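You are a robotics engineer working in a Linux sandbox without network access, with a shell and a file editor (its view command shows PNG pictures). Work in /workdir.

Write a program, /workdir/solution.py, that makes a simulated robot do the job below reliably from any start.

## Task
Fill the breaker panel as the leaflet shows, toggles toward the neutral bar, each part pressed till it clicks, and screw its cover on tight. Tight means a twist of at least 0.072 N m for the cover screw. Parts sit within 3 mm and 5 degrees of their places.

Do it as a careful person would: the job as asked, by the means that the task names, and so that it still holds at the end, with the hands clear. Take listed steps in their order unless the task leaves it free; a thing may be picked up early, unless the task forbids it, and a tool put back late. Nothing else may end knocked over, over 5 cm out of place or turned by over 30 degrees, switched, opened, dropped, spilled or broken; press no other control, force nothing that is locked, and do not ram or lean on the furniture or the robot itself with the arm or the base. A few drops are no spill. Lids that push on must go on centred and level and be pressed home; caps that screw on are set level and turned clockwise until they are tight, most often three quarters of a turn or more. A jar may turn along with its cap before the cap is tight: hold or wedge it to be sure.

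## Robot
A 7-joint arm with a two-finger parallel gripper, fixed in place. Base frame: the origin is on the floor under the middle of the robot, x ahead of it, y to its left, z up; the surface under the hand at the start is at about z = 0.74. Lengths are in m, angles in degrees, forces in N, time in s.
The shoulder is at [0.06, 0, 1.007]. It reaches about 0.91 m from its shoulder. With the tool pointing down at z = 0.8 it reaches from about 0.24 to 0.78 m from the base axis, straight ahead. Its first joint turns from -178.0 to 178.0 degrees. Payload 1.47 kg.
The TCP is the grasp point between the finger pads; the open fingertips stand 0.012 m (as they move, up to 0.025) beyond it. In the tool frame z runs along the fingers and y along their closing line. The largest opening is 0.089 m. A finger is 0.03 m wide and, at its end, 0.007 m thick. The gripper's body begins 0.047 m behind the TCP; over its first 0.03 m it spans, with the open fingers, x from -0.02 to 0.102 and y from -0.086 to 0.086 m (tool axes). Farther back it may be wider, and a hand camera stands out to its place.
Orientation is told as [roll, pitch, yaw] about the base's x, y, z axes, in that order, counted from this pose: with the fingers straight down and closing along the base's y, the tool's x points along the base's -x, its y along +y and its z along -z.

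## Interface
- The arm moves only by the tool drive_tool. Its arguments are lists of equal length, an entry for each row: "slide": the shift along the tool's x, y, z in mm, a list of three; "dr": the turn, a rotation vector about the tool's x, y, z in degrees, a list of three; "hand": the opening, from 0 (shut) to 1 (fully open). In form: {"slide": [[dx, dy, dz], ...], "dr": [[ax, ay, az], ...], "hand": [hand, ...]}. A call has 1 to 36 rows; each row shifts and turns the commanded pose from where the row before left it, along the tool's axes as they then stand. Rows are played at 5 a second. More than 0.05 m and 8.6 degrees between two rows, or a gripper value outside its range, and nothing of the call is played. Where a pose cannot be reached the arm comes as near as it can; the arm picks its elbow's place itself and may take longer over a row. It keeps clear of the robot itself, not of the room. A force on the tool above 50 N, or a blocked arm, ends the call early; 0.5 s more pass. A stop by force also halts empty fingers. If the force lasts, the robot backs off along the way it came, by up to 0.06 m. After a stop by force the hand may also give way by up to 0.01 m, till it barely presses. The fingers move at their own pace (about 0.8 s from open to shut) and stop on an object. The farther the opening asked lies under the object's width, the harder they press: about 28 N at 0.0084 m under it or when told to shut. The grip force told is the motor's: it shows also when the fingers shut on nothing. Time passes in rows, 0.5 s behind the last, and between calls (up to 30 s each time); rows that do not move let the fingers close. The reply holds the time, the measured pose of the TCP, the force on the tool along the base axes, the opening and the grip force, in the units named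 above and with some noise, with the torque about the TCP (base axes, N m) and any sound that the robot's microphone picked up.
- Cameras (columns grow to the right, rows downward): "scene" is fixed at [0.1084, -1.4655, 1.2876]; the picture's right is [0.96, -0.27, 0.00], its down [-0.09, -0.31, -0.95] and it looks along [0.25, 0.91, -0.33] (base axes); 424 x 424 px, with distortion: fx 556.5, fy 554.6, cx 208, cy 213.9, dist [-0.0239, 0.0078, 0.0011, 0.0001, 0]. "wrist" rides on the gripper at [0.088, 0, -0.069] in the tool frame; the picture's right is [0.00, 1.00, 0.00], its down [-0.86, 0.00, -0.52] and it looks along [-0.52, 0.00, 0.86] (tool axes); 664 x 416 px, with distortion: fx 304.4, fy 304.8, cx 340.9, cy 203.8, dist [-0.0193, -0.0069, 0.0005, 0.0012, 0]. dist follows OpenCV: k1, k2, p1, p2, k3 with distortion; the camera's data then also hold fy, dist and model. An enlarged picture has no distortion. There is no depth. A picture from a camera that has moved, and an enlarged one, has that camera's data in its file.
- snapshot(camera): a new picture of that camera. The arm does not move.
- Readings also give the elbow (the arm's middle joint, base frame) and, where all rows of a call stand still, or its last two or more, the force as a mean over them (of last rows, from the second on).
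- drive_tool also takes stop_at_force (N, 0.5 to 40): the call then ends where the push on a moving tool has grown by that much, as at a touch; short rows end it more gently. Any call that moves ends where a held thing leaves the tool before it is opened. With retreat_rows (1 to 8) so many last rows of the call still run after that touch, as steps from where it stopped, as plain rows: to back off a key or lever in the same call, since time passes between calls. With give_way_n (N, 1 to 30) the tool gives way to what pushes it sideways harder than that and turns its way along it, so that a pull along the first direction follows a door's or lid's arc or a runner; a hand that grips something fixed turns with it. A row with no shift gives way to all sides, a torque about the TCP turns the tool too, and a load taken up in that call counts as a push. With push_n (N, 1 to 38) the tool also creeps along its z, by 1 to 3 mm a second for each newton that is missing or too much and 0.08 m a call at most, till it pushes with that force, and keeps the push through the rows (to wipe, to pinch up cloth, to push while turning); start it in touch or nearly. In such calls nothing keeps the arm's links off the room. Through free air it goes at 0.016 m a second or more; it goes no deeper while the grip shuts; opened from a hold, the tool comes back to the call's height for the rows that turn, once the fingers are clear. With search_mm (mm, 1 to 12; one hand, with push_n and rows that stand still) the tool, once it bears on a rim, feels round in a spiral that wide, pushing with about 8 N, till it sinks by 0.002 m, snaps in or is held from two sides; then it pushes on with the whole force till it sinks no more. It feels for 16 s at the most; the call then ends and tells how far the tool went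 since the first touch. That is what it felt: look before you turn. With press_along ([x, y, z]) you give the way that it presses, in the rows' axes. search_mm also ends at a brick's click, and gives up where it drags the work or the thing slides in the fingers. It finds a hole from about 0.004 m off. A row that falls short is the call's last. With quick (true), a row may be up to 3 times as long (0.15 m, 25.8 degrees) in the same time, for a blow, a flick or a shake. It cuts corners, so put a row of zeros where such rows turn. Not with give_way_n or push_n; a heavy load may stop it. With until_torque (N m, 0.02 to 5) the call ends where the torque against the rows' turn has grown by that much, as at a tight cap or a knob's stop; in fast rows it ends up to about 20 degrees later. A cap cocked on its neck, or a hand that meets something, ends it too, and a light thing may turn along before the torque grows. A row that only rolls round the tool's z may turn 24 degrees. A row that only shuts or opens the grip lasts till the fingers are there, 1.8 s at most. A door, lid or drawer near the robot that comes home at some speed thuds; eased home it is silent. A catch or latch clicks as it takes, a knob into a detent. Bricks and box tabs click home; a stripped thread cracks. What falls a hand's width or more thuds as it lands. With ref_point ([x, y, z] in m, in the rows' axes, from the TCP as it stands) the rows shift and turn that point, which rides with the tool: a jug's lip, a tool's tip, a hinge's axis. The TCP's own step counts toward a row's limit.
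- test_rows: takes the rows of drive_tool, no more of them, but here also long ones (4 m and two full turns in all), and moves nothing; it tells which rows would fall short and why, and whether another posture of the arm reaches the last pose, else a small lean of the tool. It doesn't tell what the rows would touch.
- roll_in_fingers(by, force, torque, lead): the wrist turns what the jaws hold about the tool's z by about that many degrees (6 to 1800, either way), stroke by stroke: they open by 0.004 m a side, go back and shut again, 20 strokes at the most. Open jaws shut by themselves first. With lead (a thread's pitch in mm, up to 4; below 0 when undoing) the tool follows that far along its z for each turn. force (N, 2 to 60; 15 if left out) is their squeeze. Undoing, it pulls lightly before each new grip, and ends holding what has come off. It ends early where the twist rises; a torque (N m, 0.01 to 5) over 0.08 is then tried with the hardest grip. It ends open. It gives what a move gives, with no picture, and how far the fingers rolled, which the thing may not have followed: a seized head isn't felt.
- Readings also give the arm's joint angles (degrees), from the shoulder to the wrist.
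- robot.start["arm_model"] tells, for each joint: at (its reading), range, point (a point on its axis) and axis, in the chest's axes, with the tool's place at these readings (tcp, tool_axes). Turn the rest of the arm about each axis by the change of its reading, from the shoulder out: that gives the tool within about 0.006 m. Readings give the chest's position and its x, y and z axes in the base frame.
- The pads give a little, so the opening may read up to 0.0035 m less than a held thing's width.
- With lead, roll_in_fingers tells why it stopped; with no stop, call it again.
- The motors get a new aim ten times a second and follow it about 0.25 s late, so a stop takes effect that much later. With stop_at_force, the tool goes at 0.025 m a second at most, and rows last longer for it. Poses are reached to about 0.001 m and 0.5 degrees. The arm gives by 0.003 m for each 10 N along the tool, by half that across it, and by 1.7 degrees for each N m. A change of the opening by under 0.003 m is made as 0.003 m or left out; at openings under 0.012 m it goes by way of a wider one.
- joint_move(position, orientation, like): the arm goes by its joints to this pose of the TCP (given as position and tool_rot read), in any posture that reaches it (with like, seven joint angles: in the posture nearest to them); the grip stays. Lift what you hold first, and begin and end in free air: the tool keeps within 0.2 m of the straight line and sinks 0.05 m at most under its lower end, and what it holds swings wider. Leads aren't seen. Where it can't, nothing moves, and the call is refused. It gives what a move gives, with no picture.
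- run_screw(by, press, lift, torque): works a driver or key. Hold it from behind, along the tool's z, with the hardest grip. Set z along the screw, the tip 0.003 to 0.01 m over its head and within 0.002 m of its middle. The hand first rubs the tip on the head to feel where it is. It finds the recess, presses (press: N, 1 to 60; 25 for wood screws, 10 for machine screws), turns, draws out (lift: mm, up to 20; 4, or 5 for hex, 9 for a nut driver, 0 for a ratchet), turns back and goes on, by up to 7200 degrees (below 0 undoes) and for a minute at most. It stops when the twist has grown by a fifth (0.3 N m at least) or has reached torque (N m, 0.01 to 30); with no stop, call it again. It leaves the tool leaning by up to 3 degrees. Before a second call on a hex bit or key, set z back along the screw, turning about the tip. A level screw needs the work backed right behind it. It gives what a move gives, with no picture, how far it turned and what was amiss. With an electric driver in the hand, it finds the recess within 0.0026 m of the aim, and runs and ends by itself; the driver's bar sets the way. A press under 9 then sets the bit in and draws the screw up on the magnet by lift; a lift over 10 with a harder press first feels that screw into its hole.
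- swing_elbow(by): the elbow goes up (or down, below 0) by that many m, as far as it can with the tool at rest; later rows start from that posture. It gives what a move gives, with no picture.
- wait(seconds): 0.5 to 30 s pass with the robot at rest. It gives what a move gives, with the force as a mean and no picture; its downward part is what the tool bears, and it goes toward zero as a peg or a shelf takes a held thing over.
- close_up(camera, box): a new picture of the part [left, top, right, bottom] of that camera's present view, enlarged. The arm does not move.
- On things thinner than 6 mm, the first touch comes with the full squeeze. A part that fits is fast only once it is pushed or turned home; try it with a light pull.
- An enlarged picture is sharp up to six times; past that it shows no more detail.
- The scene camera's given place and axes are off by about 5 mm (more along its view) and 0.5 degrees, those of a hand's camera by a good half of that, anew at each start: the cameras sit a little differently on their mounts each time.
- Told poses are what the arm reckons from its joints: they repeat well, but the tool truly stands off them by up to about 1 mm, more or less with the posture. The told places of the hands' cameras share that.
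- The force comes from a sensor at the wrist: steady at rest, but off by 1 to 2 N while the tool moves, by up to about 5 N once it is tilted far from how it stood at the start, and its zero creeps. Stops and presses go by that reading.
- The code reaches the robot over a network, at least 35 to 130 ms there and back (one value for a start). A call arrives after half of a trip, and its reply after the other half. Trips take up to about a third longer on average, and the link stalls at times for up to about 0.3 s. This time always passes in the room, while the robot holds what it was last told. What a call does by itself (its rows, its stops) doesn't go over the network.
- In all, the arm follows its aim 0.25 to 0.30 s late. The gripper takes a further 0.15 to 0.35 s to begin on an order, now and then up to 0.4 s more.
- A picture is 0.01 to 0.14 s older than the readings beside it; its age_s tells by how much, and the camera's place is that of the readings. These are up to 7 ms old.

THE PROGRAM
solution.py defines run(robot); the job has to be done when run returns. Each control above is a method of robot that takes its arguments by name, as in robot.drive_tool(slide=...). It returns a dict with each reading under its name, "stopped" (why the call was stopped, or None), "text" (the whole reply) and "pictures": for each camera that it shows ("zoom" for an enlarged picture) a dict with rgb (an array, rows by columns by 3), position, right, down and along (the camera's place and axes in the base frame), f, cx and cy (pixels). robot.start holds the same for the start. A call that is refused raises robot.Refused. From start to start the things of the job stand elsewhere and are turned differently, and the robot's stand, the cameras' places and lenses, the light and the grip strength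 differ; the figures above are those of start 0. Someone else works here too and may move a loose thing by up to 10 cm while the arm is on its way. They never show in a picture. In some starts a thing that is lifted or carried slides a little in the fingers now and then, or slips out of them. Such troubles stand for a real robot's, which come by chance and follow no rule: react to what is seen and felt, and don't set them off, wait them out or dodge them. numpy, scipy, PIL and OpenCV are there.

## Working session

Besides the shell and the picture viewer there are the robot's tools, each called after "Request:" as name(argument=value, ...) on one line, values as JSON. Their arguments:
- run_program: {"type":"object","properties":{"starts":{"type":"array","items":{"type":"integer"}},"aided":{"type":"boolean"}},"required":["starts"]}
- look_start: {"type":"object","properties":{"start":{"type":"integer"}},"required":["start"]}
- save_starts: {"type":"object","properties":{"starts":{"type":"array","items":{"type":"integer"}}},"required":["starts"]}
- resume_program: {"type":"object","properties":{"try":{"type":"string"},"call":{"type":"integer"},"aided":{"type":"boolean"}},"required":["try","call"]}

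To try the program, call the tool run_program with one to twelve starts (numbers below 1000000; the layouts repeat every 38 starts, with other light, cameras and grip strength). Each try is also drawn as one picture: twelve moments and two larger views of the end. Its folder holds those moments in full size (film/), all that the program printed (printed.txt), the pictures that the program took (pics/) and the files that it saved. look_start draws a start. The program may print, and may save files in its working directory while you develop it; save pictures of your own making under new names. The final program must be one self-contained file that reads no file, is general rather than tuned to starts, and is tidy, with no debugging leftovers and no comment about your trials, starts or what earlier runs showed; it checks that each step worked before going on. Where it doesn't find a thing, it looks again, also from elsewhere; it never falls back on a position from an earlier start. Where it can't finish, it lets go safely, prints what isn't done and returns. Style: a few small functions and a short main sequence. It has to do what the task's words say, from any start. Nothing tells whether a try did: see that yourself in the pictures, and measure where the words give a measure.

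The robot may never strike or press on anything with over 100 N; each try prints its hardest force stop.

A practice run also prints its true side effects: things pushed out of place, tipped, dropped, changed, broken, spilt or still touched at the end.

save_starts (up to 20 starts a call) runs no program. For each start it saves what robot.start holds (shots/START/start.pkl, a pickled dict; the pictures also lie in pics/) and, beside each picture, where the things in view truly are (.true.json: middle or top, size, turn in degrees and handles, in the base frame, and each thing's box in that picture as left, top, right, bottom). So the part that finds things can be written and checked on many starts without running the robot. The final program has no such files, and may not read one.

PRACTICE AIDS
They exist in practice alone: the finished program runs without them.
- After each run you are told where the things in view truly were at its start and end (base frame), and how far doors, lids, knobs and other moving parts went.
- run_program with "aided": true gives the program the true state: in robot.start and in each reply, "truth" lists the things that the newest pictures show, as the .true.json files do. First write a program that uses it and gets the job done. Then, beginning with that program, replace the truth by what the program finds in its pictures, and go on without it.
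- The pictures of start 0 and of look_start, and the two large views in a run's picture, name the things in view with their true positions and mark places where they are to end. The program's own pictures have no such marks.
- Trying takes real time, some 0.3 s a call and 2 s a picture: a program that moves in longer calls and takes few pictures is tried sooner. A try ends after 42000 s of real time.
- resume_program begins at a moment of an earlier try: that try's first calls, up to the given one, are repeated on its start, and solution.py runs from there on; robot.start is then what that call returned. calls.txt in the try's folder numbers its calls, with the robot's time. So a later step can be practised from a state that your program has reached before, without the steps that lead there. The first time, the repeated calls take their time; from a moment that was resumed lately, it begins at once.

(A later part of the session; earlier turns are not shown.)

Request:
run_program(starts=[42,52,49,54,55,51,88,84,38,39,41,43])

```text
start 42: the program ran to its end; ended at 1769 s after 890 calls; force stops 0; side effects: none; picture: runs/046_start42/film.png
truly, at the start (base frame, m): panel cover middle [0.448, 0.37, 0.75], turned 30.0 degrees; fifteen amp breaker middle [0.413, -0.287, 0.752], turned -85.0 degrees; twenty amp breaker middle [0.29, -0.027, 0.752], turned -16.0 degrees; thirty amp breaker middle [0.294, -0.152, 0.752], turned -11.0 degrees; blank filler middle [0.508, -0.543, 0.752], turned 108.0 degrees; twenty amp breaker middle [0.296, -0.435, 0.752], turned -75.0 degrees; fifteen amp breaker middle [0.63, -0.523, 0.752], turned -77.0 degrees; twenty amp breaker middle [0.61, -0.168, 0.752], turned 14.0 degrees; neutral bar middle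 [0.586, 0.107, 0.746], turned 112.0 degrees; cover screw middle [0.27, -0.262, 0.743], turned 159.0 degrees; cover screw middle [0.528, -0.189, 0.747], turned -66.0 degrees; cross screwdriver middle [0.615, -0.336, 0.755], turned -86.0 degrees
truly, at the end (base frame, m): panel cover middle [0.46, -0.08, 0.802], turned -90.0 degrees; fifteen amp breaker middle [0.485, -0.004, 0.782], turned -90.0 degrees; twenty amp breaker middle [0.485, -0.029, 0.782], turned -90.0 degrees; thirty amp breaker middle [0.485, -0.055, 0.782], turned -90.0 degrees; blank filler middle [0.485, -0.08, 0.777], turned 90.0 degrees; twenty amp breaker middle [0.485, -0.105, 0.782], turned -90.0 degrees; fifteen amp breaker middle [0.485, -0.131, 0.782], turned -90.0 degrees; twenty amp breaker middle [0.485, -0.156, 0.782], turned -90.0 degrees; cover screw middle [0.485, 0.029, 0.795], turned 114.0 degrees; cross screwdriver middle [0.615, -0.336, 0.755], turned -86.0 degrees; breaker panel leaflet middle [0.78, -0.008, 0.873], turned -94.0 degrees
Trouble: the screw part could not be gripped where it lay.
Trouble: the screw part could not be gripped where it lay.
Trouble: no screw part is in sight.
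Trouble: no screw part is in sight.
Trouble: no screw part is in sight.
Trouble: no screw part is in sight.
Trouble: no screw part is in sight.
Trouble: no screw part is in sight.
Trouble: no screw part is in sight.
Trouble: no screw part is in sight.
Trouble: no screw part is in sight.
Trouble: no screw part is in sight.
Trouble: no screw part is in sight.
Trouble: no screw part is in sight.
Trouble: no screw part is in sight.
Trouble: no screw part is in sight.
Not done: setting the right screw; tightening the left screw; tightening the right screw

start 52: the program ran to its end; ended at 2619 s after 1240 calls; force stops 0; side effects: none; picture: runs/046_start52/film.png
truly, at the start (base frame, m): panel cover middle [0.419, 0.232, 0.75], turned 174.0 degrees; fifteen amp breaker middle [0.287, -0.204, 0.752], turned 124.0 degrees; twenty amp breaker middle [0.29, -0.08, 0.752], turned 30.0 degrees; thirty amp breaker middle [0.397, -0.448, 0.776], turned -176.0 degrees; blank filler middle [0.423, -0.36, 0.752], turned 91.0 degrees; twenty amp breaker middle [0.277, -0.465, 0.752], turned -122.0 degrees; fifteen amp breaker middle [0.299, -0.267, 0.752], turned -97.0 degrees; twenty amp breaker middle [0.424, -0.664, 0.752], turned 111.0 degrees; neutral bar middle [0.589, 0.07, 0.746], turned 93.0 degrees; cover screw middle [0.497, -0.183, 0.749], turned 108.0 degrees; cover screw middle [0.324, -0.346, 0.743], turned -59.0 degrees
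truly, at the end (base frame, m): panel cover middle [0.461, -0.129, 0.802], turned -90.0 degrees; fifteen amp breaker middle [0.485, -0.054, 0.782], turned -90.0 degrees; twenty amp breaker middle [0.485, -0.079, 0.782], turned -90.0 degrees; thirty amp breaker middle [0.485, -0.105, 0.782], turned -90.0 degrees; blank filler middle [0.485, -0.13, 0.777], turned -90.0 degrees; twenty amp breaker middle [0.485, -0.155, 0.782], turned -90.0 degrees; fifteen amp breaker middle [0.485, -0.181, 0.782], turned -90.0 degrees; twenty amp breaker middle [0.485, -0.206, 0.782], turned -90.0 degrees; cover screw middle [0.485, -0.239, 0.79], turned -153.0 degrees; cross screwdriver middle [0.574, -0.42, 0.755], turned -83.0 degrees; breaker panel leaflet middle [0.721, -0.123, 0.873], turned -90.0 degrees
Trouble: the screw part could not be gripped where it lay.
Trouble: the red part has slipped out.
Trouble: the white part is not where it was.
Trouble: the red part has shifted in the fingers.
Trouble: the red part has slipped out.
Trouble: the screw's head does not lie on the cover.
Trouble: the screw's head does not lie on the cover.
The panel is filled and closed.

start 49: the program ran to its end; ended at 1548 s after 845 calls; force stops 0; side effects: none; picture: runs/046_start49/film.png
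truly, at the start (base frame, m): panel cover middle [0.458, 0.433, 0.75], turned 109.0 degrees; fifteen amp breaker middle [0.432, -0.271, 0.752], turned 16.0 degrees; twenty amp breaker middle [0.57, -0.486, 0.752], turned 151.0 degrees; thirty amp breaker middle [0.449, -0.497, 0.752], turned 148.0 degrees; blank filler middle [0.362, -0.118, 0.752], turned 47.0 degrees; twenty amp breaker middle [0.319, -0.287, 0.752], turned 103.0 degrees; fifteen amp breaker middle [0.366, 0.129, 0.752], turned -116.0 degrees; twenty amp breaker middle [0.658, 0.005, 0.752], turned -170.0 degrees; neutral bar middle [0.632, 0.23, 0.746], turned -139.0 degrees; cover screw middle [0.297, -0.016, 0.743], turned 175.0 degrees; cover screw middle [0.594, -0.315, 0.743], turned 4.0 degrees
truly, at the end (base frame, m): panel cover middle [0.511, 0.02, 0.802], turned -90.0 degrees; fifteen amp breaker middle [0.535, -0.031, 0.782], turned -90.0 degrees; twenty amp breaker middle [0.535, -0.056, 0.782], turned -90.0 degrees; thirty amp breaker middle [0.535, 0.045, 0.782], turned -90.0 degrees; blank filler middle [0.535, 0.02, 0.777], turned 90.0 degrees; twenty amp breaker middle [0.535, 0.071, 0.782], turned -90.0 degrees; fifteen amp breaker middle [0.535, 0.096, 0.782], turned -90.0 degrees; twenty amp breaker middle [0.535, -0.005, 0.782], turned -90.0 degrees; cover screw middle [0.297, -0.016, 0.743], turned 175.0 degrees; cover screw middle [0.535, 0.129, 0.795], turned 106.0 degrees; cross screwdriver middle [0.674, -0.215, 0.755], turned -97.0 degrees; breaker panel leaflet middle [0.842, -0.075, 0.873], turned -86.0 degrees
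Trouble: the white part is not where it was.
Trouble: no screw part is in sight.
Trouble: no screw part is in sight.
Trouble: no screw part is in sight.
Trouble: no screw part is in sight.
Trouble: no screw part is in sight.
Trouble: no screw part is in sight.
Trouble: no screw part is in sight.
Trouble: no screw part is in sight.
Trouble: no screw part is in sight.
Trouble: no screw part is in sight.
Trouble: no screw part is in sight.
Trouble: no screw part is in sight.
Trouble: no screw part is in sight.
Trouble: no screw part is in sight.
Not done: setting the right screw; tightening the left screw; tightening the right screw

start 54: the program ran to its end; ended at 2066 s after 874 calls; force stops 0; side effects: none; picture: runs/046_start54/film.png
truly, at the start (base frame, m): panel cover middle [0.128, 0.582, 0.75], turned -114.0 degrees; fifteen amp breaker middle [0.567, 0.041, 0.752], turned -56.0 degrees; twenty amp breaker middle [0.72, -0.006, 0.752], turned 15.0 degrees; thirty amp breaker middle [0.613, 0.179, 0.752], turned -68.0 degrees; blank filler middle [0.576, 0.397, 0.752], turned -134.0 degrees; twenty amp breaker middle [0.622, -0.096, 0.752], turned -34.0 degrees; fifteen amp breaker middle [0.366, 0.172, 0.752], turned -135.0 degrees; twenty amp breaker middle [0.452, 0.083, 0.752], turned -70.0 degrees; neutral bar middle [0.274, 0.715, 0.746], turned 137.0 degrees; cover screw middle [0.526, 0.141, 0.743], turned -99.0 degrees; cover screw middle [0.655, 0.049, 0.743], turned -157.0 degrees
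truly, at the end (base frame, m): panel cover middle [0.128, 0.582, 0.75], turned -114.0 degrees; fifteen amp breaker middle [0.471, 0.356, 0.782], turned -45.0 degrees; twenty amp breaker middle [0.453, 0.374, 0.782], turned -45.0 degrees; thirty amp breaker middle [0.417, 0.41, 0.782], turned -45.0 degrees; blank filler middle [0.435, 0.392, 0.777], turned -45.0 degrees; twenty amp breaker middle [0.399, 0.428, 0.782], turned -45.0 degrees; fifteen amp breaker middle [0.381, 0.446, 0.782], turned -45.0 degrees; neutral bar middle [0.38, 0.337, 0.768], turned -45.0 degrees; cover screw middle [0.526, 0.141, 0.743], turned -99.0 degrees; cover screw middle [0.655, 0.049, 0.743], turned -157.0 degrees; breaker panel leaflet middle [0.565, 0.651, 0.873], turned -53.0 degrees; cross screwdriver middle [0.711, 0.238, 0.755], turned -38.0 degrees
Trouble: the bar part has slipped out.
Trouble: the bar part could not be gripped where it lay.
Trouble: the blue part has slipped out.
Trouble: the red part has slipped out.
Trouble: the green part has slipped out.
Trouble: the blue part has slipped out.
Trouble: no red part is in sight.
Trouble: no red part is in sight.
Trouble: no red part is in sight.
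Trouble: no red part is in sight.
Trouble: no red part is in sight.
Trouble: no red part is in sight.
Trouble: no red part is in sight.
Trouble: no red part is in sight.
Trouble: no red part is in sight.
Trouble: no red part is in sight.
Trouble: no red part is in sight.
Trouble: no red part is in sight.
Trouble: no red part is in sight.
Trouble: no red part is in sight.
Not done: part 7 of the row; the cover; setting the left screw; setting the right screw; tightening the left screw; tightening the right screw

start 55: the program ran to its end; ended at 1807 s after 873 calls; force stops 0; side effects: none; picture: runs/046_start55/film.png
truly, at the start (base frame, m): panel cover middle [0.533, 0.283, 0.75], turned -4.0 degrees; fifteen amp breaker middle [0.349, -0.321, 0.752], turned -91.0 degrees; twenty amp breaker middle [0.341, -0.11, 0.752], turned -64.0 degrees; thirty amp breaker middle [0.481, -0.547, 0.752], turned 99.0 degrees; blank filler middle [0.352, -0.556, 0.752], turned 159.0 degrees; twenty amp breaker middle [0.695, -0.434, 0.752], turned 102.0 degrees; fifteen amp breaker middle [0.335, -0.218, 0.752], turned -162.0 degrees; twenty amp breaker middle [0.487, -0.303, 0.752], turned 2.0 degrees; neutral bar middle [0.672, -0.059, 0.746], turned 133.0 degrees; cover screw middle [0.484, -0.4, 0.743], turned -108.0 degrees; cover screw middle [0.327, -0.399, 0.744], turned -157.0 degrees; breaker panel leaflet middle [0.84, -0.012, 0.873], turned -87.0 degrees
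truly, at the end (base frame, m): panel cover middle [0.51, -0.08, 0.802], turned -90.0 degrees; fifteen amp breaker middle [0.535, -0.131, 0.782], turned -90.0 degrees; twenty amp breaker middle [0.535, -0.029, 0.782], turned -90.0 degrees; thirty amp breaker middle [0.535, -0.055, 0.782], turned -90.0 degrees; blank filler middle [0.535, -0.08, 0.777], turned 90.0 degrees; twenty amp breaker middle [0.535, -0.156, 0.782], turned -90.0 degrees; fifteen amp breaker middle [0.535, -0.004, 0.782], turned -90.0 degrees; twenty amp breaker middle [0.535, -0.105, 0.782], turned -90.0 degrees; cover screw middle [0.535, -0.189, 0.79], turned -88.0 degrees; cross screwdriver middle [0.588, -0.331, 0.755], turned -73.0 degrees; breaker panel leaflet middle [0.84, -0.012, 0.873], turned -87.0 degrees
Trouble: the red part has slipped out.
The panel is filled and closed.

start 51: the program ran to its end; ended at 1974 s after 1009 calls; force stops 0; side effects: none; picture: runs/046_start51/film.png
truly, at the start (base frame, m): panel cover middle [0.11, 0.619, 0.75], turned 117.0 degrees; fifteen amp breaker middle [0.517, 0.081, 0.752], turned -32.0 degrees; twenty amp breaker middle [0.279, 0.324, 0.752], turned 45.0 degrees; thirty amp breaker middle [0.588, -0.028, 0.752], turned 59.0 degrees; blank filler middle [0.38, 0.209, 0.752], turned -172.0 degrees; twenty amp breaker middle [0.619, 0.191, 0.752], turned -171.0 degrees; fifteen amp breaker middle [0.808, 0.06, 0.752], turned 82.0 degrees; twenty amp breaker middle [0.48, 0.192, 0.752], turned -45.0 degrees; neutral bar middle [0.399, 0.722, 0.746], turned 88.0 degrees; cover screw middle [0.628, 0.03, 0.743], turned -172.0 degrees; cover screw middle [0.601, 0.05, 0.743], turned -121.0 degrees
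truly, at the end (base frame, m): panel cover middle [0.418, 0.374, 0.802], turned -45.0 degrees; fifteen amp breaker middle [0.381, 0.446, 0.782], turned -45.0 degrees; twenty amp breaker middle [0.399, 0.428, 0.782], turned -45.0 degrees; thirty amp breaker middle [0.417, 0.41, 0.782], turned -45.0 degrees; blank filler middle [0.435, 0.392, 0.777], turned -45.0 degrees; twenty amp breaker middle [0.489, 0.338, 0.782], turned -45.0 degrees; fifteen amp breaker middle [0.471, 0.356, 0.782], turned -45.0 degrees; twenty amp breaker middle [0.453, 0.374, 0.782], turned -45.0 degrees; cover screw middle [0.512, 0.315, 0.79], turned -71.0 degrees; cross screwdriver middle [0.678, 0.277, 0.755], turned -56.0 degrees; breaker panel leaflet middle [0.641, 0.562, 0.873], turned -44.0 degrees
Trouble: no clear way for the arm.
Trouble: no clear way for the arm.
The panel is filled and closed.

start 88: the program ran to its end; ended at 2176 s after 987 calls; force stops 0; side effects: none; picture: runs/046_start88/film.png
truly, at the start (base frame, m): panel cover middle [0.229, 0.689, 0.75], turned -30.0 degrees; fifteen amp breaker middle [0.354, 0.339, 0.752], turned 23.0 degrees; twenty amp breaker middle [0.643, 0.299, 0.752], turned -91.0 degrees; thirty amp breaker middle [0.831, 0.098, 0.752], turned 158.0 degrees; blank filler middle [0.52, 0.207, 0.752], turned -35.0 degrees; twenty amp breaker middle [0.717, -0.006, 0.752], turned -1.0 degrees; fifteen amp breaker middle [0.601, 0.112, 0.752], turned 109.0 degrees; twenty amp breaker middle [0.417, 0.248, 0.752], turned 29.0 degrees; neutral bar middle [0.489, 0.638, 0.746], turned -175.0 degrees; cover screw middle [0.67, 0.184, 0.743], turned 145.0 degrees
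truly, at the end (base frame, m): panel cover middle [0.488, 0.445, 0.802], turned -45.0 degrees; fifteen amp breaker middle [0.452, 0.517, 0.782], turned -45.0 degrees; twenty amp breaker middle [0.524, 0.445, 0.782], turned -45.0 degrees; thirty amp breaker middle [0.488, 0.481, 0.782], turned -45.0 degrees; blank filler middle [0.506, 0.463, 0.777], turned 135.0 degrees; twenty amp breaker middle [0.56, 0.409, 0.782], turned -45.0 degrees; fifteen amp breaker middle [0.542, 0.427, 0.782], turned -45.0 degrees; twenty amp breaker middle [0.47, 0.499, 0.782], turned -45.0 degrees; cover screw middle [0.583, 0.386, 0.79], turned -65.0 degrees; cross screwdriver middle [0.737, 0.408, 0.755], turned -34.0 degrees; breaker panel leaflet middle [0.674, 0.691, 0.873], turned -43.0 degrees
Trouble: the screw part could not be gripped where it lay.
Trouble: the screw part could not be gripped where it lay.
Trouble: the green part has slipped out.
The panel is filled and closed.

start 84: the program did not end by itself; ended at 796 s after 360 calls; force stops 0; side effects: none; picture: runs/046_start84/film.png
truly, at the start (base frame, m): panel cover middle [0.659, 0.361, 0.75], turned -82.0 degrees; fifteen amp breaker middle [0.675, -0.058, 0.752], turned -27.0 degrees; twenty amp breaker middle [0.322, -0.317, 0.752], turned 14.0 degrees; thirty amp breaker middle [0.381, -0.473, 0.752], turned 62.0 degrees; blank filler middle [0.379, -0.16, 0.752], turned -158.0 degrees; twenty amp breaker middle [0.483, -0.324, 0.752], turned -13.0 degrees; fifteen amp breaker middle [0.332, -0.064, 0.752], turned 2.0 degrees; twenty amp breaker middle [0.356, 0.048, 0.776], turned -153.0 degrees; neutral bar middle [0.592, 0.169, 0.746], turned 154.0 degrees; cover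 screw middle [0.462, -0.186, 0.743], turned -84.0 degrees; cover screw middle [0.493, -0.034, 0.748], turned -26.0 degrees
truly, at the end (base frame, m): panel cover middle [0.659, 0.361, 0.75], turned -82.0 degrees; fifteen amp breaker middle [0.535, 0.046, 0.782], turned -90.0 degrees; twenty amp breaker middle [0.535, -0.055, 0.782], turned -90.0 degrees; thirty amp breaker middle [0.535, -0.005, 0.782], turned -90.0 degrees; blank filler middle [0.535, -0.03, 0.777], turned 90.0 degrees; twenty amp breaker middle [0.483, -0.324, 0.752], turned -13.0 degrees; fifteen amp breaker middle [0.315, -0.039, 0.752], turned 4.0 degrees; twenty amp breaker middle [0.535, 0.021, 0.782], turned -90.0 degrees; neutral bar middle [0.457, -0.03, 0.768], turned 90.0 degrees; cover screw middle [0.462, -0.186, 0.743], turned -84.0 degrees; cover screw middle [0.448, 0.225, 0.743], turned 77.0 degrees; breaker panel leaflet middle [0.835, -0.052, 0.873], turned -91.0 degrees; cross screwdriver middle [0.672, -0.338, 0.755], turned -88.0 degrees
Trouble: the fingers missed the blue part.
Trouble: no blue part is in sight.

start 38: the program ran to its end; ended at 2033 s after 1000 calls; force stops 0; side effects: none; picture: runs/046_start38/film.png
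truly, at the start (base frame, m): panel cover middle [0.521, 0.219, 0.75], turned 71.0 degrees; fifteen amp breaker middle [0.463, -0.371, 0.752], turned 20.0 degrees; twenty amp breaker middle [0.658, -0.102, 0.752], turned -25.0 degrees; thirty amp breaker middle [0.609, -0.637, 0.752], turned -41.0 degrees; blank filler middle [0.411, -0.581, 0.752], turned -123.0 degrees; twenty amp breaker middle [0.337, -0.219, 0.752], turned 91.0 degrees; fifteen amp breaker middle [0.364, -0.097, 0.752], turned 52.0 degrees; twenty amp breaker middle [0.664, -0.237, 0.752], turned -109.0 degrees; neutral bar middle [0.702, 0.13, 0.746], turned -94.0 degrees
truly, at the end (base frame, m): panel cover middle [0.51, -0.129, 0.802], turned -90.0 degrees; fifteen amp breaker middle [0.535, -0.181, 0.782], turned -90.0 degrees; twenty amp breaker middle [0.535, -0.079, 0.782], turned -90.0 degrees; thirty amp breaker middle [0.535, -0.105, 0.782], turned -90.0 degrees; blank filler middle [0.535, -0.13, 0.777], turned -90.0 degrees; twenty amp breaker middle [0.535, -0.155, 0.782], turned -90.0 degrees; fifteen amp breaker middle [0.535, -0.054, 0.782], turned -90.0 degrees; twenty amp breaker middle [0.535, -0.206, 0.782], turned -90.0 degrees; cover screw middle [0.535, -0.239, 0.79], turned -106.0 degrees; cross screwdriver middle [0.642, -0.418, 0.755], turned -108.0 degrees; breaker panel leaflet middle [0.842, -0.043, 0.873], turned -88.0 degrees
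Trouble: the red part has slipped out.
Trouble: the green part is not where it was.
Trouble: the blue part has slipped out.
Trouble: the cover part has slipped out.
The panel is filled and closed.

start 39: the program ran to its end; ended at 1805 s after 869 calls; force stops 1, the hardest at 50 N; side effects: none; picture: runs/046_start39/film.png
truly, at the start (base frame, m): panel cover middle [0.2, 0.489, 0.75], turned -12.0 degrees; fifteen amp breaker middle [0.86, 0.024, 0.752], turned -24.0 degrees; twenty amp breaker middle [0.673, 0.122, 0.752], turned 129.0 degrees; thirty amp breaker middle [0.554, 0.055, 0.752], turned 17.0 degrees; blank filler middle [0.759, -0.076, 0.752], turned 90.0 degrees; twenty amp breaker middle [0.732, -0.13, 0.752], turned -110.0 degrees; fifteen amp breaker middle [0.422, 0.141, 0.752], turned 152.0 degrees; twenty amp breaker middle [0.742, 0.303, 0.752], turned 89.0 degrees; neutral bar middle [0.4, 0.666, 0.746], turned -92.0 degrees; cover screw middle [0.571, 0.145, 0.744], turned -149.0 degrees
truly, at the end (base frame, m): panel cover middle [0.489, 0.304, 0.802], turned -45.0 degrees; fifteen amp breaker middle [0.542, 0.286, 0.782], turned -45.0 degrees; twenty amp breaker middle [0.47, 0.358, 0.782], turned -45.0 degrees; thirty amp breaker middle [0.488, 0.34, 0.782], turned -45.0 degrees; blank filler middle [0.506, 0.322, 0.777], turned 135.0 degrees; twenty amp breaker middle [0.524, 0.304, 0.782], turned -45.0 degrees; fifteen amp breaker middle [0.452, 0.376, 0.782], turned -45.0 degrees; twenty amp breaker middle [0.56, 0.268, 0.782], turned -45.0 degrees; cover screw middle [0.583, 0.245, 0.79], turned -121.0 degrees; cross screwdriver middle [0.756, 0.166, 0.755], turned -44.0 degrees; breaker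 panel leaflet middle [0.737, 0.54, 0.873], turned -45.0 degrees
Trouble: no screw part is in sight.
The panel is filled and closed.

start 41: the program ran to its end; ended at 1869 s after 894 calls; force stops 0; side effects: none; picture: runs/046_start41/film.png
truly, at the start (base frame, m): panel cover middle [0.084, 0.614, 0.75], turned 137.0 degrees; fifteen amp breaker middle [0.488, 0.514, 0.752], turned 9.0 degrees; twenty amp breaker middle [0.403, 0.256, 0.752], turned -61.0 degrees; thirty amp breaker middle [0.554, 0.277, 0.752], turned -174.0 degrees; blank filler middle [0.268, 0.324, 0.77], turned 42.0 degrees; twenty amp breaker middle [0.737, 0.12, 0.752], turned -153.0 degrees; fifteen amp breaker middle [0.516, 0.14, 0.752], turned -121.0 degrees; twenty amp breaker middle [0.322, 0.209, 0.752], turned 89.0 degrees; neutral bar middle [0.312, 0.673, 0.746], turned -41.0 degrees; cover screw middle [0.529, 0.178, 0.743], turned 45.0 degrees; cover screw middle [0.473, 0.208, 0.743], turned -79.0 degrees
truly, at the end (base frame, m): panel cover middle [0.347, 0.445, 0.802], turned -45.0 degrees; fifteen amp breaker middle [0.4, 0.427, 0.782], turned -45.0 degrees; twenty amp breaker middle [0.382, 0.445, 0.782], turned -45.0 degrees; thirty amp breaker middle [0.346, 0.481, 0.782], turned -45.0 degrees; blank filler middle [0.364, 0.463, 0.777], turned -45.0 degrees; twenty amp breaker middle [0.418, 0.409, 0.782], turned -45.0 degrees; fifteen amp breaker middle [0.31, 0.517, 0.782], turned -45.0 degrees; twenty amp breaker middle [0.328, 0.499, 0.782], turned -45.0 degrees; cover screw middle [0.441, 0.386, 0.79], turned -15.0 degrees; cross screwdriver middle [0.663, 0.326, 0.755], turned -51.0 degrees; breaker panel leaflet middle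 [0.598, 0.658, 0.873], turned -49.0 degrees
Trouble: no screw part is in sight.
The panel is filled and closed.

start 43: the program ran to its end; ended at 1791 s after 860 calls; force stops 0; side effects: none; picture: runs/046_start43/film.png
truly, at the start (base frame, m): panel cover middle [0.162, 0.515, 0.75], turned -29.0 degrees; fifteen amp breaker middle [0.549, 0.451, 0.752], turned 97.0 degrees; twenty amp breaker middle [0.393, 0.112, 0.752], turned 62.0 degrees; thirty amp breaker middle [0.686, -0.014, 0.752], turned -44.0 degrees; blank filler middle [0.806, 0.069, 0.752], turned -48.0 degrees; twenty amp breaker middle [0.603, -0.074, 0.752], turned 117.0 degrees; fifteen amp breaker middle [0.552, 0.091, 0.752], turned 99.0 degrees; twenty amp breaker middle [0.305, 0.185, 0.752], turned -175.0 degrees; neutral bar middle [0.326, 0.644, 0.746], turned -75.0 degrees; cover screw middle [0.469, 0.17, 0.743], turned 134.0 degrees; cover screw middle [0.633, 0.229, 0.744], turned 144.0 degrees; cross screwdriver middle [0.681, 0.258, 0.755], turned -47.0 degrees
truly, at the end (base frame, m): panel cover middle [0.416, 0.375, 0.802], turned -45.0 degrees; fifteen amp breaker middle [0.471, 0.356, 0.782], turned -45.0 degrees; twenty amp breaker middle [0.453, 0.374, 0.782], turned -45.0 degrees; thirty amp breaker middle [0.417, 0.41, 0.782], turned -45.0 degrees; blank filler middle [0.435, 0.392, 0.777], turned -45.0 degrees; twenty amp breaker middle [0.489, 0.338, 0.782], turned -45.0 degrees; fifteen amp breaker middle [0.381, 0.446, 0.782], turned -45.0 degrees; twenty amp breaker middle [0.399, 0.428, 0.782], turned -45.0 degrees; cover screw middle [0.512, 0.315, 0.79], turned -69.0 degrees; cross screwdriver middle [0.681, 0.258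, 0.755], turned -47.0 degrees; breaker panel leaflet middle [0.618, 0.643, 0.873], turned -46.0 degrees
Trouble: the blue part has slipped out.
The panel is filled and closed.
```

```bash
cd /workdir; tail -n 22 runs/046_start84/log.txt | dev/F 230; tail -3 runs/046_start84/calls.txt; cat runs/046_start84/printed.txt; ls -la --time-style=full-iso runs/046_start84/log.txt runs/046_start84/calls.txt runs/046_start42/calls.txt; free -g
```

```text
  330 754.6 drive1  [535.3, -60.6, 816.7] [-0.2, 0.5, 89.9] F[-6.0, 0.9, 19.1] w38.0 
  331 755.4 drive1  [534.7, -60.9, 815.6] [-0.4, 0.4, 89.9] F[-5.7, -1.1, 23.9] w38.0 ['heard: snap']
  332 756.2 drive1  [534.7, -61.0, 815.6] [-0.4, 0.4, 89.9] F[-0.5, -0.9, 0.3] w38.0 
[332 756.2] press True aim-off [0.95, 0.46, -0.31]
  333 757.7 drive2  [534.7, -61.0, 815.6] [-0.4, 0.4, 89.9] F[-0.3, -0.59, 0.07] w50.4 
  334 759.5 drive6  [533.9, -60.5, 890.7] [-0.4, 0.4, 89.9] F[-0.2, -0.5, -0.1] w50.4 
[334 759.5] STEP fit_breaker blue -50.8
[334 759.5] locate TROUBLE no blue part is in sight
  335 761.4 drive2  [534.1, -60.4, 890.6] [-0.4, 0.4, 89.9] F[-0.29, -0.46, -0.06] w0.0 
  336 763.5 joint0  [355.2, 269.9, 1076.8] [-0.1, 18.3, 179.8] F[-1.9, 0.2, -0.8] w0.0 
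  338 766.0 joint0  [584.5, 269.9, 1076.0] [0.0, 17.9, 179.9] F[-2.1, 0.1, -0.4] w0.0 
  340 768.0 joint0  [583.4, -110.1, 1076.5] [-0.2, 18.0, 179.7] F[-1.8, 0.2, -0.4] w0.0 
  342 770.7 joint0  [359.3, -130.7, 1076.1] [0.0, 18.2, -160.3] F[-1.6, 0.5, -0.2] w0.0 
  344 772.8 joint0  [354.5, -491.0, 1075.9] [-0.4, 18.0, 179.9] F[-1.8, 0.3, -0.7] w0.0 
  346 774.7 joint0  [589.1, -469.1, 1075.4] [0.0, 17.8, 159.8] F[-1.6, 0.0, -0.9] w0.0 
  348 778.7 drive2  [588.5, -469.9, 1076.5] [0.0, 18.0, 159.8] F[-1.76, -0.29, -0.77] w88.8 
  349 781.1 joint0  [535.5, -19.5, 909.4] [-0.2, -10.0, -90.2] F[-0.4, -1.5, -0.2] w88.8 
  351 784.2 joint0  [475.9, 79.7, 916.6] [-0.1, 18.1, 179.6] F[-1.7, 0.1, -0.4] w88.8 
  353 786.1 joint0  [475.8, -140.9, 916.3] [0.0, 17.9, 179.8] F[-2.1, -0.1, -0.6] w88.8 
  355 788.5 joint0  [427.7, -69.4, 882.3] [-0.2, 40.1, -160.2] F[-3.5, 1.3, -0.5] w88.8 
  357 793.9 joint0  [535.5, 77.9, 978.4] [0.1, 30.0, 90.0] F[-1.3, -2.4, -0.8] w88.8 
  359 795.8 joint0  [535.7, -41.2, 908.5] [0.0, -9.9, 89.8] F[-0.4, -0.2, 0.3] w88.8 
358 793.9 s close_up
359 795.8 s joint_move
360 795.9 s close_up
Trouble: the fingers missed the blue part.
Trouble: no blue part is in sight.
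-rw-r--r-- 1 agent agent 20142 1970-01-01 00:00:00.000000000 +0000 runs/046_start42/calls.txt
-rw-r--r-- 1 agent agent  7902 1970-01-01 00:00:00.000000000 +0000 runs/046_start84/calls.txt
-rw-r--r-- 1 agent agent 42777 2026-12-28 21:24:09.360395812 +0000 runs/046_start84/log.txt
               total        used        free      shared  buff/cache   available
Mem:               3           0           3           0           0           3
Swap:              0           0           0
```

```bash
cd /workdir && for s in 42 49; do echo == $s; grep -E "^\[" runs/046_start$s/log.txt | grep -E "screw|survey" | grep -v "fit " | sed -E "s/\('(cover|blue|red|green|white|bar)', [-0-9]+, [-0-9]+\),? ?//g" | cut -c1-190 | head -26; done; sed -n '/^def specks/,/^def screws_on/p' src/c_vision.py
```

```text
== 42
[44 80.9] survey [('clutter', 467, -464), ('clutter', 615, -334), ('clutter', 312, 1), ('screw', 273, -261)] cpu 53.17
[57 131.0] screws_on [[36.0, -108.0, 9.0]]
[64 142.9] screw_near [36.02, -107.38, 10.9] 0.21 0.7300000190734863
[71 187.6] next_move TROUBLE the screw part could not be gripped where it lay
[97 239.3] survey [('clutter', 465, -464), ('clutter', 614, -334), ('screw', 273, -263)] cpu 47.4
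[110 287.6] screws_on [[42.0, -116.0, 9.0]]
[116 299.4] screw_near [41.6, -116.0, 11.62] 0.24 0.7300000190734863
[123 341.6] next_move TROUBLE the screw part could not be gripped where it lay
[138 362.9] survey [('clutter', 466, -464), ('clutter', 615, -335), ('screw', 273, -263)] cpu 15.7
[151 397.6] screws_on [[50.0, -113.0, 9.0]]
[158 411.1] screw_near None
[502 1152.0] STEP set_screw 109.0
[519 1174.8] screw_near [-213.48, -187.16, 5.0] 0.17 0.7900000214576721
[519 1174.8] locate screw [270.8, -261.4, 743.3] up [-1.0, 0.0, 0.2] 
[519 1174.8] next_move screw [271.0, -261.0, 743.0] w 9 play 12.0 flaw 0.0 slant 0.0 cpu 0.02
[538 1211.0] STEP set_screw -109.0
[551 1230.4] locate TROUBLE no screw part is in sight
[577 1267.2] screws_on []
[577 1267.2] survey [('clutter', 467, -464), ('clutter', 614, -334)] cpu 7.3
[577 1267.2] locate TROUBLE no screw part is in sight
[603 1306.3] screws_on []
[603 1306.3] survey [('clutter', 466, -465), ('clutter', 615, -334)] cpu 7.28
[603 1306.3] locate TROUBLE no screw part is in sight
[629 1344.4] screws_on []
[629 1344.4] survey [('clutter', 466, -463), ('clutter', 615, -334)] cpu 8.22
[629 1344.4] locate TROUBLE no screw part is in sight
== 49
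[33 50.7] survey [('clutter', 518, -365), ('clutter', 677, -215), ('screw', 596, -312)] cpu 15.28
[46 83.1] screws_on []
[232 461.3] survey [('clutter', 517, -366), ('clutter', 677, -215), ('screw', 596, -312)] cpu 5.13
[439 890.8] STEP set_screw 109.0
[456 917.4] screw_near [54.31, -329.45, 5.0] 0.17 0.9300000071525574
[456 917.4] locate screw [594.0, -315.0, 743.2] up [-1.0, 0.0, 0.2] 
[456 917.4] next_move screw [594.0, -315.0, 743.0] w 9 play 12.0 flaw 0.0 slant 0.0 cpu 0.02
[485 982.8] STEP set_screw -109.0
[498 1000.0] locate TROUBLE no screw part is in sight
[524 1036.8] screws_on []
[524 1036.8] survey [('clutter', 518, -365), ('clutter', 676, -215)] cpu 5.16
[524 1036.8] locate TROUBLE no screw part is in sight
[550 1076.3] screws_on []
[550 1076.3] survey [('clutter', 518, -365), ('clutter', 676, -215)] cpu 6.25
[550 1076.3] locate TROUBLE no screw part is in sight
[576 1114.4] screws_on []
[576 1114.4] survey [('clutter', 517, -366), ('clutter', 677, -215)] cpu 6.99
[576 1114.4] locate TROUBLE no screw part is in sight
[602 1154.0] screws_on []
[602 1154.0] survey [('clutter', 518, -365), ('clutter', 676, -216)] cpu 8.65
[602 1154.0] locate TROUBLE no screw part is in sight
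[628 1197.5] screws_on []
[628 1197.5] survey [('clutter', 519, -365), ('clutter', 676, -216)] cpu 8.23
[628 1197.5] locate TROUBLE no screw part is in sight
[654 1240.0] screws_on []
[654 1240.0] survey [('clutter', 517, -366), ('clutter', 677, -215)] cpu 8.56
def specks(chart, views, others, margin, above=0):
    """How much each cell of a chart stands out from the lines and areas around it."""
    total, count = np.zeros(chart.points.shape[:2]), np.zeros(chart.points.shape[:2])
    lines = [np.ones(size, np.uint8) for size in ((1, int(10 / chart.cell) * 2 + 1), (int(10 / chart.cell) * 2 + 1, 1))]
    for view in views:
        pixels = view.pixels(chart.points)
        image = view.sample(np.log(view.smooth[..., 2] + 30), pixels)
        opened = np.maximum(*[cv2.morphologyEx(image, cv2.MORPH_OPEN, line) for line in lines])
        closed = np.minimum(*[cv2.morphologyEx(image, cv2.MORPH_CLOSE, line) for line in lines])
        seen = view.sample(view.free & ~view.cover(others, margin, above), pixels) > 0.99
        total, count = total + seen * (closed - opened), count + seen
    return total / np.maximum(count, 1)


def screws_in(views, panel, known, table):
    """The specks on the table that may be screws, the plainest first."""
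    chart = Chart(shift(z=4) @ panel.pose, (-300, 300), (-750, 750), 1.5)
    scores = blurred(specks(chart, views, known, 8), 2)
    peaks = (scores == ndimage.maximum_filter(scores, 11)) & (scores > 0.12)
    places = chart.points[peaks][np.argsort(-scores[peaks])] - 4 * UP
    return [resting("screw", LYING, place)
            for place in places[inset(table, places) > 5][:5]]


def screws_on(views, earlier, panel, level, known):
```

```bash
cd /workdir; wc -l src/*.py; cat build.sh; ls dev; cat dev/F; ls runs | tail -15; free -m; nproc
```

```text
   99 src/a_geom.py
  219 src/b_shapes.py
  480 src/c_vision.py
   92 src/cc_stray.py
  208 src/d_arm.py
  165 src/e_bench.py
  354 src/f_handling.py
  227 src/g_job.py
 1844 total
#!/bin/sh
# build.sh [extra files]: concatenates src/*.py and the extras into solution.py
cat src/*.py "$@" > solution.py
python3 -m py_compile solution.py
F
arm1.py
base0.py
calib.pkl
debug.py
exp0.py
exp1.py
full.py
kin0.py
lib.py
look0.py
m1.py
m10.py
m2.py
m3.py
m4.py
m5.py
m6.py
m7.py
m8.py
m9.py
meas1.py
meas2.py
mont.py
panels.pkl
scenes.pkl
show.py
sub.py
survey.py
t_box.py
t_chg.py
t_cov.py
t_dims.py
t_hand.py
t_near.py
t_panel.py
t_plan.py
t_scr.py
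t_screw.py
t_sp.py
t_spot.py
t_stray.py
t_tq.py
t_way.py
tr.sh
util.py
x.py
#!/bin/sh
sed -E 's/stop_at_force/saf/; s/until_torque/ut/; s/ M\[[^]]*\]//; s/ J\[[^]]*\]//; s/: the force on the tool.*//' | cut -c1-${1:-150}
045_start45
045_start47
045_start53
046_start38
046_start39
046_start41
046_start42
046_start43
046_start49
046_start51
046_start52
046_start54
046_start55
046_start84
046_start88
               total        used        free      shared  buff/cache   available
Mem:            3984         346        3676          13         170        3637
Swap:              0           0           0
2
```

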